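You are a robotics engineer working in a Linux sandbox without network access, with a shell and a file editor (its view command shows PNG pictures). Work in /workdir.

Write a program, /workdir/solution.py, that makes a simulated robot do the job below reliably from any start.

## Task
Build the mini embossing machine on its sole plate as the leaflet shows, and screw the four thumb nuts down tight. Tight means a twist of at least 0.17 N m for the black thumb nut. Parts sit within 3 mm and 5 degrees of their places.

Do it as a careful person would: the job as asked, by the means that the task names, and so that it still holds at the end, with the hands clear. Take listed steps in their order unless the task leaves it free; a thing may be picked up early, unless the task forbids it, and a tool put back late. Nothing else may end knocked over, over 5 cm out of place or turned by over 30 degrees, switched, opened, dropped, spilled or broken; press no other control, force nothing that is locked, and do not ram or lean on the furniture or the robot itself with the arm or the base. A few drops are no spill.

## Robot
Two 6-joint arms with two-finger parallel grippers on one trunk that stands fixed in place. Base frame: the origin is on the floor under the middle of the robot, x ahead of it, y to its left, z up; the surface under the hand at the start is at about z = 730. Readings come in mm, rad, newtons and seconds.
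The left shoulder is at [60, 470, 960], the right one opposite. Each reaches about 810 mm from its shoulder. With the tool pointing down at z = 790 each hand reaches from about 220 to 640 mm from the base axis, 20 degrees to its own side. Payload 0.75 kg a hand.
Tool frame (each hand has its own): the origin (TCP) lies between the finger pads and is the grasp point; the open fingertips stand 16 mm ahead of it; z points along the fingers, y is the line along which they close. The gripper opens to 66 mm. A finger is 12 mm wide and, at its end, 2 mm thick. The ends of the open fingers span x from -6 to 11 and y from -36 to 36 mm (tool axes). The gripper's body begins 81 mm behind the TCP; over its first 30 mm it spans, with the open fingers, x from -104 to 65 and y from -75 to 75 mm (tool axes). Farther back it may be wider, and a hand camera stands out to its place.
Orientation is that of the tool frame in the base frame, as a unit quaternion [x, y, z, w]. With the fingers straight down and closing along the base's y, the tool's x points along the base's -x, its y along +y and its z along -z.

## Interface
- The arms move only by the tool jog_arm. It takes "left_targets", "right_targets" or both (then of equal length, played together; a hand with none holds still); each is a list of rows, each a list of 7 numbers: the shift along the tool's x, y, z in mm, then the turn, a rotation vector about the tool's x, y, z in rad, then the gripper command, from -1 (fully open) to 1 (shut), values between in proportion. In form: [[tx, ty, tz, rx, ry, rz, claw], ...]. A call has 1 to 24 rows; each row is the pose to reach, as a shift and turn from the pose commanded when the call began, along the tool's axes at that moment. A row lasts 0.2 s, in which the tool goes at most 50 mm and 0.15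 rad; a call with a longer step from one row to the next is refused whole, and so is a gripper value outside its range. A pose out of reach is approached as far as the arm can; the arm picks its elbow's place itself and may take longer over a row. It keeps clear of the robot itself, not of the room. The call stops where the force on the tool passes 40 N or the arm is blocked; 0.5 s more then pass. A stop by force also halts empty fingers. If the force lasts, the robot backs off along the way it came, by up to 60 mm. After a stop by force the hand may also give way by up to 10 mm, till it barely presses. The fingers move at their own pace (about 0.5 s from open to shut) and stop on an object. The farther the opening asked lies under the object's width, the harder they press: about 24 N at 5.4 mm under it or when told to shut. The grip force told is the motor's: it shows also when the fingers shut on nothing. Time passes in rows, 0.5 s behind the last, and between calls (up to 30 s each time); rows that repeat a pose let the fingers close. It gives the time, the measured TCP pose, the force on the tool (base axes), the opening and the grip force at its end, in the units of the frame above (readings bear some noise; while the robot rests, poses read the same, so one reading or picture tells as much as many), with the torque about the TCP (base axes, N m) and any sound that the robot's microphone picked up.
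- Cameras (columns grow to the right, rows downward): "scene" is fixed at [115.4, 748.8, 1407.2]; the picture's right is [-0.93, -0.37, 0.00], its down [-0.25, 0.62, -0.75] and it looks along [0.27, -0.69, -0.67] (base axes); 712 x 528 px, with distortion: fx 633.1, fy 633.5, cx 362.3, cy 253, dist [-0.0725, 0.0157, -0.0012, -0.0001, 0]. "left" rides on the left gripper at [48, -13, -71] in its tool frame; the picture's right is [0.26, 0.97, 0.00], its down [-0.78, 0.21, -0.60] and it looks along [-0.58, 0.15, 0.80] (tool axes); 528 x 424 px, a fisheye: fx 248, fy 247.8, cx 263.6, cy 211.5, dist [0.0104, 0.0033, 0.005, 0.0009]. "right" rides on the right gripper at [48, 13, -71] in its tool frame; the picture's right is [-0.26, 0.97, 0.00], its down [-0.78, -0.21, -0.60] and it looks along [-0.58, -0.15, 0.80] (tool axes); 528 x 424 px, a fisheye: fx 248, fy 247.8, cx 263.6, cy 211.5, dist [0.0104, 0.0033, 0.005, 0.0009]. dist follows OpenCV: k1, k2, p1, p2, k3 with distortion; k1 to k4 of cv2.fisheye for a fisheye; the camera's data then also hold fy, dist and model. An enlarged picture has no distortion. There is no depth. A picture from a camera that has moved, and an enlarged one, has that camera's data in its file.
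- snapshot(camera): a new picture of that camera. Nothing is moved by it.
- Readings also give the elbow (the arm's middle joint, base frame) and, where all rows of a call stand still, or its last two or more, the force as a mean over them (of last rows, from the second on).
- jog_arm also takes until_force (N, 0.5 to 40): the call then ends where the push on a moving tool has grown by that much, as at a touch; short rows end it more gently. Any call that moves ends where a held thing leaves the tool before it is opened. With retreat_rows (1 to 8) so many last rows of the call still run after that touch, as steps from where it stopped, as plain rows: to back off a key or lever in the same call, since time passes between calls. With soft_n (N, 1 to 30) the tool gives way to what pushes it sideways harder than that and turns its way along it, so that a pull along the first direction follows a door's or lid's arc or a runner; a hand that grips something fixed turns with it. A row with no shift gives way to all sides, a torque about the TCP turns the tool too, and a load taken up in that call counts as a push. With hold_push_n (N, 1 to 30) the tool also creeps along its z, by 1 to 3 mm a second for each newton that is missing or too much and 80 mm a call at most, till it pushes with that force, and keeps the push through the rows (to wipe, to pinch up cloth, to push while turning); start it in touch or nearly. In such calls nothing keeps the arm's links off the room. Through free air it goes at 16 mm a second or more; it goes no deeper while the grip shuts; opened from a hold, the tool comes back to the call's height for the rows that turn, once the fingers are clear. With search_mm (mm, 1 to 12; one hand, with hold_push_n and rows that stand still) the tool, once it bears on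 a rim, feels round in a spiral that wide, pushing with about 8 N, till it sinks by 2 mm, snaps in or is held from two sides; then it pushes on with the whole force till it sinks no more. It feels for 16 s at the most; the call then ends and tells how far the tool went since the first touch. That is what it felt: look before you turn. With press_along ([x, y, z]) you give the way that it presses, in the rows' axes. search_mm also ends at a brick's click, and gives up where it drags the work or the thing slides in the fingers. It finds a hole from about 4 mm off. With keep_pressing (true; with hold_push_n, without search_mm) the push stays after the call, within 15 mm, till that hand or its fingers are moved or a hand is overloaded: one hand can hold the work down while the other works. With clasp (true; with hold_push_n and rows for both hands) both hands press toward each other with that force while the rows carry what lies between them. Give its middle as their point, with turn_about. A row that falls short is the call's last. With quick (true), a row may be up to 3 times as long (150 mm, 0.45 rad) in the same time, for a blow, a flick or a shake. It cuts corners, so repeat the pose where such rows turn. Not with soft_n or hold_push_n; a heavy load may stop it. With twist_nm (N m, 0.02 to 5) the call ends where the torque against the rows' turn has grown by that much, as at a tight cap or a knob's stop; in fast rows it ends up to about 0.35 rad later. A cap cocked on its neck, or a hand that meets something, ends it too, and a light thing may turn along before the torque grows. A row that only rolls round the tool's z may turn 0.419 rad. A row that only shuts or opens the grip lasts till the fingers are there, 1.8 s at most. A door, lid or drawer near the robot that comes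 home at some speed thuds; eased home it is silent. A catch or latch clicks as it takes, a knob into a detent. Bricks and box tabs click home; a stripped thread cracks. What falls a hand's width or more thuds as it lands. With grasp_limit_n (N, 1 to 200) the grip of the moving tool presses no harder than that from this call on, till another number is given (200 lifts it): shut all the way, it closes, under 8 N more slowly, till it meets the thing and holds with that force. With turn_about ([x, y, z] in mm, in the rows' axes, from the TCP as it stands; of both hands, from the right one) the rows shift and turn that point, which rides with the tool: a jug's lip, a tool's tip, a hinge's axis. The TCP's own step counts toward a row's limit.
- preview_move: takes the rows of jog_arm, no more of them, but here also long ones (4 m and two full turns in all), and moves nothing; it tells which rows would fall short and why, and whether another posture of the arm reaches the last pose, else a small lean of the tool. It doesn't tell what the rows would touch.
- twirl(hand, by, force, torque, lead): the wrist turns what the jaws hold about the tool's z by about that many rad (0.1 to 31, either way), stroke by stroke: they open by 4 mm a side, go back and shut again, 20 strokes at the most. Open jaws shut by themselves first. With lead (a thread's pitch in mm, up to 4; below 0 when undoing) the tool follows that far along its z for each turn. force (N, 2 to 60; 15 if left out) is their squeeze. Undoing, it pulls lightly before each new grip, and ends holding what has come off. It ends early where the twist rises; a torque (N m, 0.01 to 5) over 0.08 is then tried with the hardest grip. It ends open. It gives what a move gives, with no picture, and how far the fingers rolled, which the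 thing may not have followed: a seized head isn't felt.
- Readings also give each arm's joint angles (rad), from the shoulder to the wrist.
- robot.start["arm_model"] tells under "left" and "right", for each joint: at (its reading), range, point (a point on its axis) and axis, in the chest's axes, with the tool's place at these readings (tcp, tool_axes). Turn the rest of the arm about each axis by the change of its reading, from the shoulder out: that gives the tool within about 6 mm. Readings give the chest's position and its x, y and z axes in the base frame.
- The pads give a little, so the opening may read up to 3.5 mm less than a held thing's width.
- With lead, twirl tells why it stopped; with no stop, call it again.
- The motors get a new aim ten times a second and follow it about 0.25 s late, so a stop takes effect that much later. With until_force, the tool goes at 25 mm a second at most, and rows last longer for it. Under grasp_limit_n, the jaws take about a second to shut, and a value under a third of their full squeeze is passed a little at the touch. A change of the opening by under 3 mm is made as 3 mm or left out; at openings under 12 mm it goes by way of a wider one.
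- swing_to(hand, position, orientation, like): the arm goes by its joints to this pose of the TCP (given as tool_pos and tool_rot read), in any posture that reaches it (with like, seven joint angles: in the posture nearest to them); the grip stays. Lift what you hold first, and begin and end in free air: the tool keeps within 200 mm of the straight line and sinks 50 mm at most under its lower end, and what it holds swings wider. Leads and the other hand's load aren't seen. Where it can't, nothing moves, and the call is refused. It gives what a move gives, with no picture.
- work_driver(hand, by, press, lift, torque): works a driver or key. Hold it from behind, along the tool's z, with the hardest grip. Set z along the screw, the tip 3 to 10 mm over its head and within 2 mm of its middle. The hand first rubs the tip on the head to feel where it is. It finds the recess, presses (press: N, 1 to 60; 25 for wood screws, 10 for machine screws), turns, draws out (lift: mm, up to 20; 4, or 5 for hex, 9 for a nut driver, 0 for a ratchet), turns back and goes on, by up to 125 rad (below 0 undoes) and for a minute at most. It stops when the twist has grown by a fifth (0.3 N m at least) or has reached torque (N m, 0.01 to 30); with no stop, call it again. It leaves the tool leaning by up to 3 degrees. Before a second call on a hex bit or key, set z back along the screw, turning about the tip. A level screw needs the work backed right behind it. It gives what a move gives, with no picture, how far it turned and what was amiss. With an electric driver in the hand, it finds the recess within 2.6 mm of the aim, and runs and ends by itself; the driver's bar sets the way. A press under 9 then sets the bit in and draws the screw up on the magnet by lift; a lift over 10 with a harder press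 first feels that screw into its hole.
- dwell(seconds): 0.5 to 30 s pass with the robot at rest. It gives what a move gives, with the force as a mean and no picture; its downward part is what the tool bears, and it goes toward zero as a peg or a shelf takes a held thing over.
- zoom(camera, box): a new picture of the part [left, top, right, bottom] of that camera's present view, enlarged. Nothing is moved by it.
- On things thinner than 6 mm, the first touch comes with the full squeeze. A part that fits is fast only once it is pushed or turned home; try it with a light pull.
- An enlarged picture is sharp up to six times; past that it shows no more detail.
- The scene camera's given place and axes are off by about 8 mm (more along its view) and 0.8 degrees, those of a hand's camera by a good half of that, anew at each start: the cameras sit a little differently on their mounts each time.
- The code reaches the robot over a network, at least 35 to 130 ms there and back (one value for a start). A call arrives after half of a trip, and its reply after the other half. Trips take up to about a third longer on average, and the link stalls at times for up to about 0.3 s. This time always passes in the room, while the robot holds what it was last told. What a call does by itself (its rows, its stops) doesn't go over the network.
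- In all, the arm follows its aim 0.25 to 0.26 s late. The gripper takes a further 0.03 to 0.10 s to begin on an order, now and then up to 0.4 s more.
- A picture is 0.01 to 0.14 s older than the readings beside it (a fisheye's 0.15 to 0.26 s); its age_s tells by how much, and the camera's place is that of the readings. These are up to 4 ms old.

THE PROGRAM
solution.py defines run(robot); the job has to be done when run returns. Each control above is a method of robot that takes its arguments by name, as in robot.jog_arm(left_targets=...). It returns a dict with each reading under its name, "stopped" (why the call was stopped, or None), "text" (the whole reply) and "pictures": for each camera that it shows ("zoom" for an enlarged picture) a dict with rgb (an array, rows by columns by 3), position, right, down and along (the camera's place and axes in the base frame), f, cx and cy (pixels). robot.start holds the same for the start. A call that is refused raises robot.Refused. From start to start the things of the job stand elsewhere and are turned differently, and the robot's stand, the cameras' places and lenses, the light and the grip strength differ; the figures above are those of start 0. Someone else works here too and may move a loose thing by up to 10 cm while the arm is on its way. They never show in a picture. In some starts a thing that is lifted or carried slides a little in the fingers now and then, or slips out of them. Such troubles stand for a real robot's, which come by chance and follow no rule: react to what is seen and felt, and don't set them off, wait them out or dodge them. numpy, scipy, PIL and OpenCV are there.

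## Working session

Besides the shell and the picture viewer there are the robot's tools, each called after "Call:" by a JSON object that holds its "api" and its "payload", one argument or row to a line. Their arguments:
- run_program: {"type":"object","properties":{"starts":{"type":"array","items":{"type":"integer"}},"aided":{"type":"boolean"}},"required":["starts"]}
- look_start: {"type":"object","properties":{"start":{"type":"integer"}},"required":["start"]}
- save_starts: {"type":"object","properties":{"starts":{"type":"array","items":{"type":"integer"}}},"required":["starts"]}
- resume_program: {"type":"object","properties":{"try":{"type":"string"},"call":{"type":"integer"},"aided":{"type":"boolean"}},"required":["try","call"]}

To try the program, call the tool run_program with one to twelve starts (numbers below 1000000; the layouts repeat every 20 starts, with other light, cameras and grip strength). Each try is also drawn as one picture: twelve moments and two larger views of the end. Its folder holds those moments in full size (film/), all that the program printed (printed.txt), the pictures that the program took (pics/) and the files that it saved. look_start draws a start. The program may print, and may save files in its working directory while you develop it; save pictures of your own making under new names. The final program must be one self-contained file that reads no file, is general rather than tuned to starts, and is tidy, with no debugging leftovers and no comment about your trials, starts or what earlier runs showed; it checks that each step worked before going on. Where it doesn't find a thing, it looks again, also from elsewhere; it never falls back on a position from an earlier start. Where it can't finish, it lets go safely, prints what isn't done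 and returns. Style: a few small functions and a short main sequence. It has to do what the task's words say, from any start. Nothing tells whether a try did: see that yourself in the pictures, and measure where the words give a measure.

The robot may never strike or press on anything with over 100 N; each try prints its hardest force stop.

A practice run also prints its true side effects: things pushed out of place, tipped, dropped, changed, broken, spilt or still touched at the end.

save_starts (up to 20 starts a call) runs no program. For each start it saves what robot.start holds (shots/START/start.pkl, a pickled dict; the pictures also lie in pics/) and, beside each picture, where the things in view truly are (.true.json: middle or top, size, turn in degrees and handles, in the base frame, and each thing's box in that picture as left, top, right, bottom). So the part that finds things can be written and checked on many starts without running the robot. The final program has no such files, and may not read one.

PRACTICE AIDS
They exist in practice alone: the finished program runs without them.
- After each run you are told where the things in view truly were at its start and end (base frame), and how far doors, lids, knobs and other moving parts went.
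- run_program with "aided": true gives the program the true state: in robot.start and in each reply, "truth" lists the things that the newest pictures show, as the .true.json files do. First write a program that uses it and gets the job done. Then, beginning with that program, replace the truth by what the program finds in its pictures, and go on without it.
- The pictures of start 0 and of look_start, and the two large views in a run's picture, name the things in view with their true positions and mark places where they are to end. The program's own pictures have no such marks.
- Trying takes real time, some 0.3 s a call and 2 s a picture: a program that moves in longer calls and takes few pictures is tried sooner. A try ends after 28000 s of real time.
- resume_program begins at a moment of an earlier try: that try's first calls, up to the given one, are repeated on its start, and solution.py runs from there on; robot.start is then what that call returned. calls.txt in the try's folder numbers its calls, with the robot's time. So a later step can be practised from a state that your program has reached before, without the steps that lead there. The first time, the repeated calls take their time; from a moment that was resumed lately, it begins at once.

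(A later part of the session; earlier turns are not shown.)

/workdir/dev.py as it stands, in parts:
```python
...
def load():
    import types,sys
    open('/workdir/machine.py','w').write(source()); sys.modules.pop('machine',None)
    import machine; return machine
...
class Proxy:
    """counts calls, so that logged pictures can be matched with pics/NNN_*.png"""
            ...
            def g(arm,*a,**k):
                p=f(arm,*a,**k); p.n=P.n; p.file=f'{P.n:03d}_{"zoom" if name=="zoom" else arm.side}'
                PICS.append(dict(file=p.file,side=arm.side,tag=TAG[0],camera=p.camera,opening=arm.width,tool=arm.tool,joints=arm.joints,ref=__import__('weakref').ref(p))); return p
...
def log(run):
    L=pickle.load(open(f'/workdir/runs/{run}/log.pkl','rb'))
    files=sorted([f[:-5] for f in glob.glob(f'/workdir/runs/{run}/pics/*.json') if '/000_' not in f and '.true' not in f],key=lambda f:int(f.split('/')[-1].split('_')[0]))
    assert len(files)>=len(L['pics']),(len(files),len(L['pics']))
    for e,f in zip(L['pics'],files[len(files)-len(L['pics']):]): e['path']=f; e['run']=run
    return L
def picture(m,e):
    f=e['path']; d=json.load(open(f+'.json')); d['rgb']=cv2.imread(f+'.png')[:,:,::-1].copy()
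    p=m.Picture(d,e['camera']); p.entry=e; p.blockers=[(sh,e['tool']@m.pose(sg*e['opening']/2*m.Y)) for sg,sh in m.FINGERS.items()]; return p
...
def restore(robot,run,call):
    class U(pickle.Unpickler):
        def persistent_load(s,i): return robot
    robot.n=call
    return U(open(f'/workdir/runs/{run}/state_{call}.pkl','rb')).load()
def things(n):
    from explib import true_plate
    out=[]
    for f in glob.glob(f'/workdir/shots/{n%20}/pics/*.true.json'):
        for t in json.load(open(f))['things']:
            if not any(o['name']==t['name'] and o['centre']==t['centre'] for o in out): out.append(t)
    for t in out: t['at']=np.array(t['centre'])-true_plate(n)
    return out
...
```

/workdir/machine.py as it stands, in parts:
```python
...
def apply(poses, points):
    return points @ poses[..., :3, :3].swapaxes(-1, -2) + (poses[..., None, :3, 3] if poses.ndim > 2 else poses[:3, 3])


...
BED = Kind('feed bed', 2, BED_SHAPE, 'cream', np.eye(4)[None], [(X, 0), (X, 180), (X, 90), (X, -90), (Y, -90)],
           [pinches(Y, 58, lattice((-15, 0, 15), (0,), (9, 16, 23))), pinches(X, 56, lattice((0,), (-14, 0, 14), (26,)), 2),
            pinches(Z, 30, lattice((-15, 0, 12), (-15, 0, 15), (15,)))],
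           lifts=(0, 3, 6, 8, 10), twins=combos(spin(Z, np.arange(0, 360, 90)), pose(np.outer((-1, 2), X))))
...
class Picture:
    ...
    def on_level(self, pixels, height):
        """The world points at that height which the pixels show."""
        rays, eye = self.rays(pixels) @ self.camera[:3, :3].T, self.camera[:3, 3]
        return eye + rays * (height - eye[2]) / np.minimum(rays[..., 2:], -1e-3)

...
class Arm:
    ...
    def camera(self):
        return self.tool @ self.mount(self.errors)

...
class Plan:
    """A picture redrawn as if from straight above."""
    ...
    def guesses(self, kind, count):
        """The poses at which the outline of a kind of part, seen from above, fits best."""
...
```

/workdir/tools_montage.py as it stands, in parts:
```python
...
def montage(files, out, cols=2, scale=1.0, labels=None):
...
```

View /workdir/start0/pics/000_scene.png

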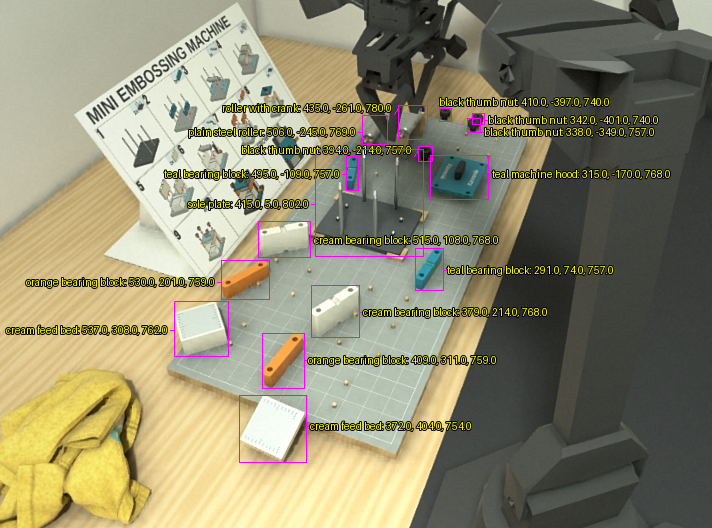

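```bash
cd /workdir; ls tmp | head -50; ls pics | head; ls runs | tail -30; cat shots/0/pics/000_scene.true.json | head -c 2500
```

```text
R0.pkl
R1.pkl
a.txt
b.txt
cal.pkl
m.png
m1.png
m2.png
m3.png
011_start23
011_start24
011_start25
011_start26
011_start27
011_start29
011_start31
011_start33
011_start35
011_start38
012_start0
013_start0
013_start22
014_start0
014_start22
015_start0
016_start0
017_start0
018_start0
018_start1
018_start2
018_start3
018_start4
018_start5
018_start6
018_start7
018_start8
018_start9
019_start0
019_start1
{"time_s": 0.0, "things": [{"name": "teal bearing block", "centre": [291.0, 74.0, 757.0], "size": [14.0, 76.0, 20.0], "yaw": -5.0, "tilt": 0, "foot_top_z": [747.0, 767.0], "box": [415, 248, 443, 290]}, {"name": "teal bearing block", "centre": [495.0, -109.0, 757.0], "size": [14.0, 76.0, 20.0], "yaw": 16.0, "tilt": 0, "foot_top_z": [747.0, 767.0], "box": [346, 156, 358, 190]}, {"name": "cream bearing block", "centre": [515.0, 108.0, 768.0], "size": [14.0, 76.0, 42.0], "yaw": -50.0, "tilt": 0, "foot_top_z": [747.0, 789.0], "box": [258, 221, 310, 257]}, {"name": "cream bearing block", "centre": [379.0, 214.0, 768.0], "size": [14.0, 76.0, 42.0], "yaw": 155.0, "tilt": 0, "foot_top_z": [747.0, 789.0], "box": [311, 285, 359, 337]}, {"name": "orange bearing block", "centre": [530.0, 201.0, 759.0], "size": [14.0, 76.0, 24.0], "yaw": -26.0, "tilt": 0, "foot_top_z": [747.0, 771.0], "box": [221, 260, 269, 299]}, {"name": "orange bearing block", "centre": [409.0, 311.0, 759.0], "size": [14.0, 76.0, 24.0], "yaw": -7.0, "tilt": 0, "foot_top_z": [747.0, 771.0], "box": [262, 333, 304, 388]}, {"name": "plain steel roller", "centre": [506.0, -245.0, 769.0], "size": [108.0, 22.0, 22.0], "yaw": -90.0, "tilt": 9, "foot_top_z": [756.0, 782.0], "box": [362, 115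, 387, 144]}, {"name": "roller with crank", "centre": [435.0, -261.0, 780.0], "size": [140.0, 22.0, 55.0], "yaw": -90.0, "tilt": 0, "foot_top_z": [753.0, 808.0], "box": [398, 105, 427, 139]}, {"name": "cream feed bed", "centre": [537.0, 308.0, 762.0], "size": [58.0, 56.0, 30.0], "yaw": -135.0, "tilt": 0, "foot_top_z": [747.0, 777.0], "box": [174, 301, 228, 356]}, {"name": "cream feed bed", "centre": [372.0, 404.0, 754.0], "size": [58.0, 56.0, 30.0], "yaw": 86.0, "tilt": 19, "foot_top_z": [730.0, 777.0], "box": [239, 395, 306, 462]}, {"name": "teal machine hood", "centre": [315.0, -170.0, 768.0], "size": [106.0, 76.0, 24.0], "yaw": -90.0, "tilt": 0, "foot_top_z": [756.0, 780.0], "box": [430, 155, 488, 199]}, {"name": "black thumb nut", "centre": [342.0, -401.0, 740.0], "size": [24.0, 24.0, 21.0], "yaw": 149.0, "tilt": 0, "foot_top_z": [730.0, 751.0], "box": [472, 113, 484, 124]}, {"name": "black thumb nut", "centre": [410.0, -397.0, 740.0], "size": [24.0, 24.0, 21.0], "yaw": 100.0, "tilt": 0, "foot_top_z": [730.0, 751.0], "box": [439, 108, 451, 121]}, {"name": "black thumb nut", "centre": [394.0, -214.0, 757.0], "size": [24.0, 24.0, 21.0], "yaw": -91.0, "tilt": 0, "foot_top_z": [747.0, 768.0], "box": [418, 146, 432, 161]}, {
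```

```bash
cd /workdir; ls runs | head -20; for r in runs/001* runs/002* runs/003*; do echo $r; ls $r/pics | grep png | head -40 | tr '\n' ' '; echo; done; cat tools_montage.py
```

```text
002_start0
003_start4
004_start0
005_start0
006_start17
007_start17
008_start0
008_start17
008_start4
009_start0
009_start17
009_start4
010_start1
010_start8
011_start20
011_start22
011_start23
011_start24
011_start25
011_start26
runs/001*

runs/002_start0
000_left.png 000_right.png 000_scene.png 001_zoom.png 002_zoom.png 003_zoom.png 004_zoom.png 005_zoom.png 006_zoom.png 007_zoom.png 008_zoom.png 009_zoom.png 010_zoom.png 
runs/003_start4
000_left.png 000_right.png 000_scene.png 001_zoom.png 002_zoom.png 003_zoom.png 004_zoom.png 005_zoom.png 006_zoom.png 042_right.png 
import sys, numpy as np, cv2
def montage(files, out, cols=2, scale=1.0, labels=None):
    ims=[cv2.imread(f) if isinstance(f,str) else f for f in files]
    ims=[cv2.resize(i,None,fx=scale,fy=scale,interpolation=cv2.INTER_AREA if scale<1 else cv2.INTER_CUBIC) if scale!=1 else i for i in ims]
    h=max(i.shape[0] for i in ims); w=max(i.shape[1] for i in ims)
    rows=(len(ims)+cols-1)//cols
    M=np.zeros((rows*h,cols*w,3),np.uint8)
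    for k,i in enumerate(ims):
        r,c=divmod(k,cols); M[r*h:r*h+i.shape[0],c*w:c*w+i.shape[1]]=i
        lab=labels[k] if labels else (files[k].split('/')[-1] if isinstance(files[k],str) else str(k))
        cv2.putText(M,lab,(c*w+4,r*h+14),0,0.45,(0,255,255),1)
    cv2.imwrite(out,M)
if __name__=='__main__':
    montage(sys.argv[4:],sys.argv[1],int(sys.argv[2]),float(sys.argv[3]))ls: cannot access 'runs/001*/pics': No such file or directory
```

```bash
cd /workdir; python3 tools_montage.py tmp/m.png 3 0.9 runs/003_start4/pics/00[1-6]_zoom.png; python3 tools_montage.py tmp/m1.png 4 0.55 runs/002_start0/pics/0*_zoom.png
```

```text
(no output)
```

View /workdir/tmp/m1.png

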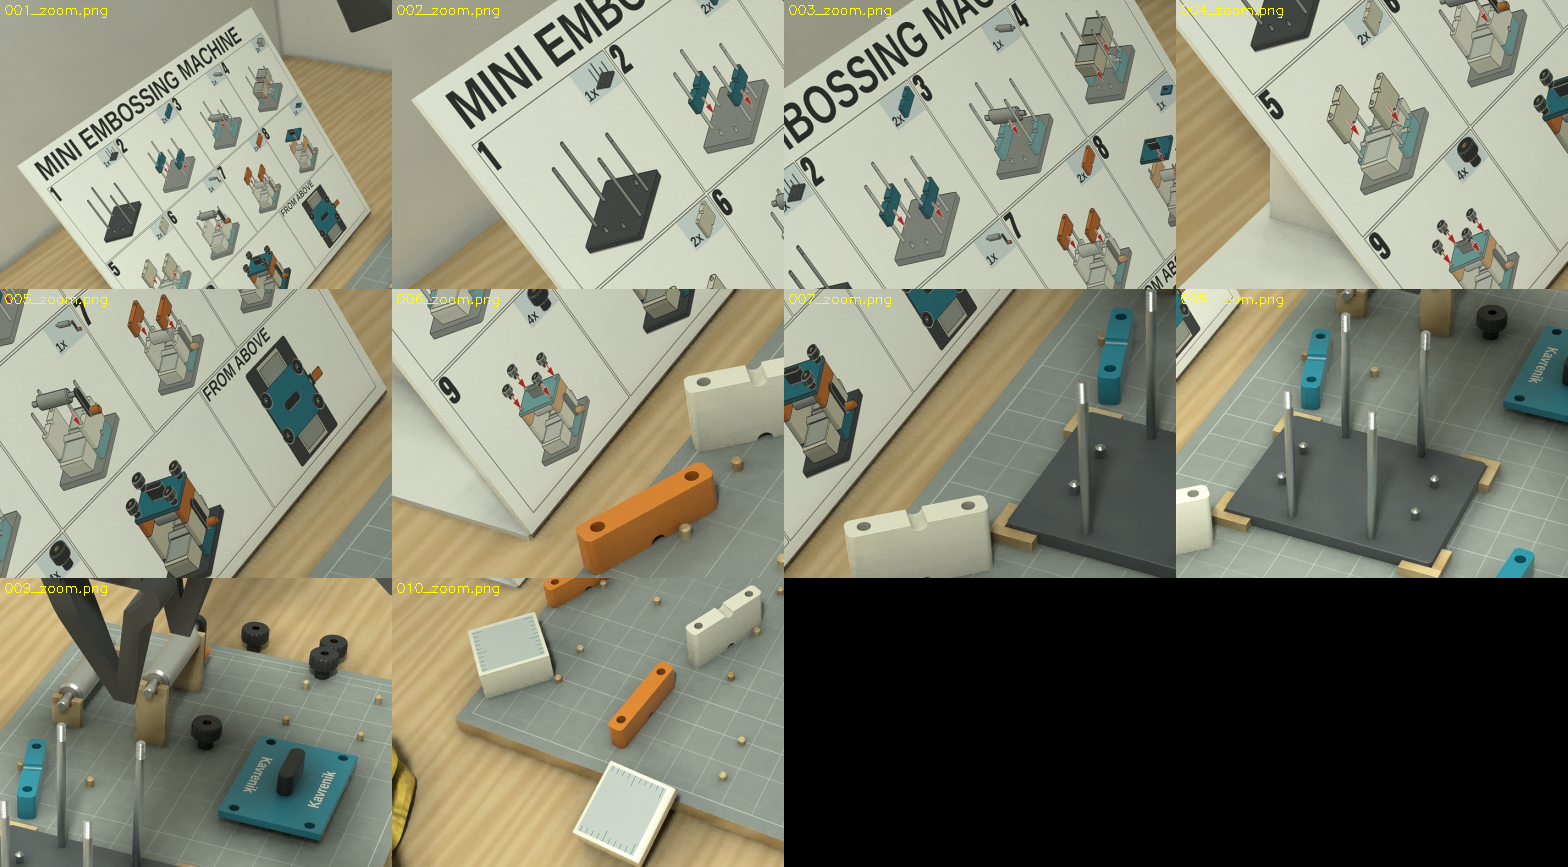

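```bash
cd /workdir; python3 -c "
import cv2
a=cv2.imread('runs/002_start0/pics/005_zoom.png'); print(a.shape)
b=cv2.imread('runs/002_start0/pics/003_zoom.png')
from tools_montage import montage
montage([a[60:380,380:712],a[250:528,130:450],b[0:260,440:712]],'tmp/m.png',3,1.8)
"
```

```text
(526, 712, 3)
```

View /workdir/tmp/m.png

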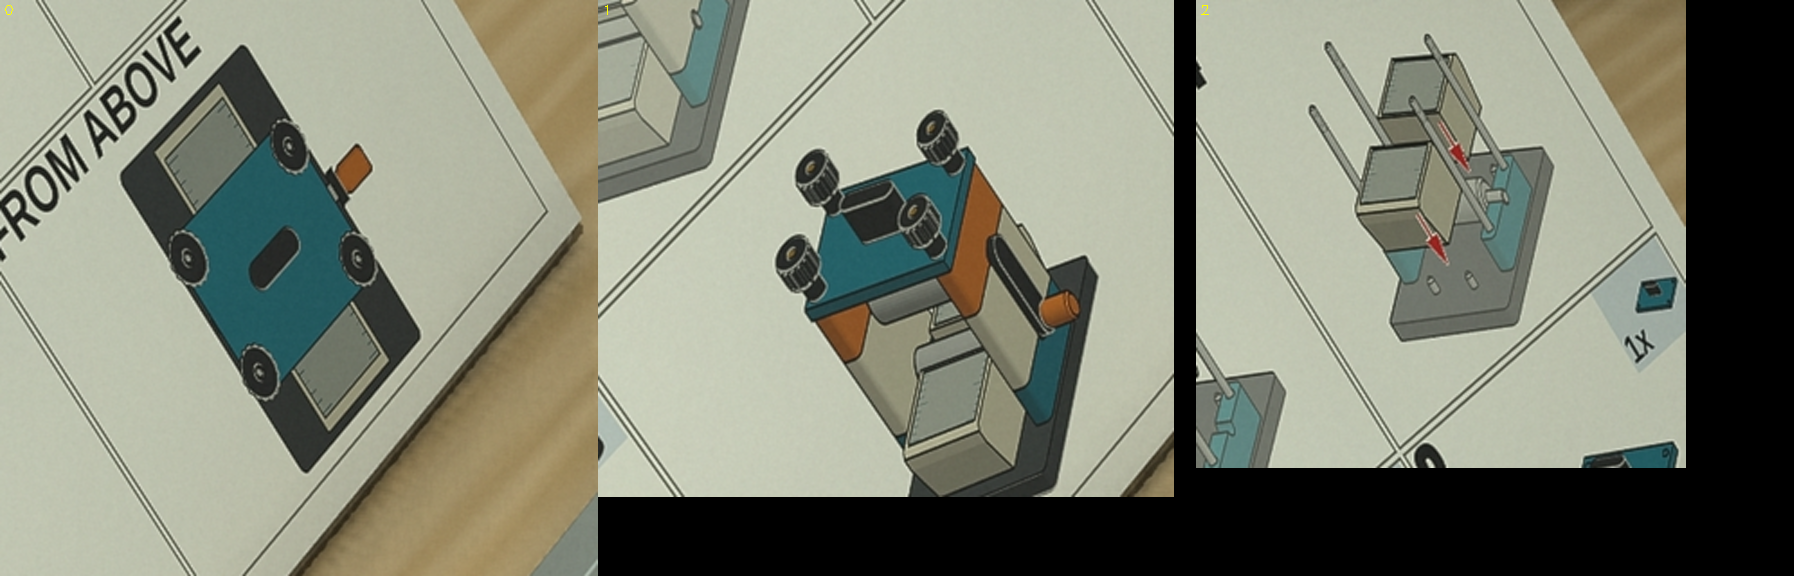

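```bash
cd /workdir; export OPENBLAS_NUM_THREADS=1; cat > t36.py <<'E'
import dev; m=dev.load()
from devrun import *
from tools_montage import montage
b=dev.restore(dev.Proxy(type('R',(),dict(start=None,Refused=None))),'019_start1',174)
for p in b.sightings:
    if p.kind is BED: print(p.middle.round(),round(p.share,2),p.place[:3,2].round(2))
print([ (t['at'],t['tilt']) for t in dev.things(1) if 'bed' in t['name']])
L=dev.log('019_start1'); ims=[]; lab=[]
for e in L['pics']:
    if 'zoom' in e['file']: continue
    p=dev.picture(m,e)
    if norm(p.camera[:2,3]-[116,275])<200 and e['side']=='left' and int(e['file'][:3])>25:
        spot=p.on_level(p.centre-[0,55],0)
        pl=Plan(p,spot,190,1.6); g=pl.guesses(BED,5)
        print(e['file'],spot.round(),[(round(float(s),2),apply(T,BED.shape.middle).round()) for s,T in g[:6]])
        ims.append(p.rgb[:,:,::-1]); lab.append(e['file'])
montage(ims[:6],'tmp/m.png',3,1,lab)
E
python3 t36.py
```

```text
[-13. 202.  34.] 0.68 [-0.63  0.77  0.07]
[84. 72. 10.] 0.54 [-0.09  1.   -0.02]
[226. 170.  16.] 0.64 [-0.08  0.99  0.07]
[116. 275.  15.] 0.87 [ 0. -0.  1.]
[-188.  311.   18.] 0.58 [-1.  -0.   0.1]
[-107.  393.    6.] 0.59 [0.03 0.53 0.85]
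[  3. -86.  15.] 0.54 [ 0.08  0.02 -1.  ]
[100.  -5.   1.] 0.53 [ 0.    0.04 -1.  ]
[  99. -262.   34.] 0.55 [-1.   -0.02  0.08]
[  69. -248.    3.] 0.53 [ 0.   -0.02 -1.  ]
[  46. -339.   15.] 0.51 [-0.07 -0.1  -0.99]
[(array([116., 275.,  15.]), 0), (array([-108.,  392.,    6.]), 28)]
038_left [ 60. 111.   0.] [(0.64, array([ -9., 204.,  29.])), (0.63, array([ -5., 208.,  29.])), (0.57, array([-14., 200.,  29.])), (0.52, array([-11., 202.,  28.])), (0.51, array([81., 89., 28.])), (0.5, array([219., 135.,  -2.]))]
064_left [ 48. 325.   0.] [(0.7, array([113., 275.,  15.])), (0.68, array([114., 272.,  15.])), (0.62, array([123., 276.,  15.])), (0.54, array([109., 271.,  29.])), (0.54, array([-24., 225.,  28.])), (0.51, array([108., 286.,  29.]))]
```

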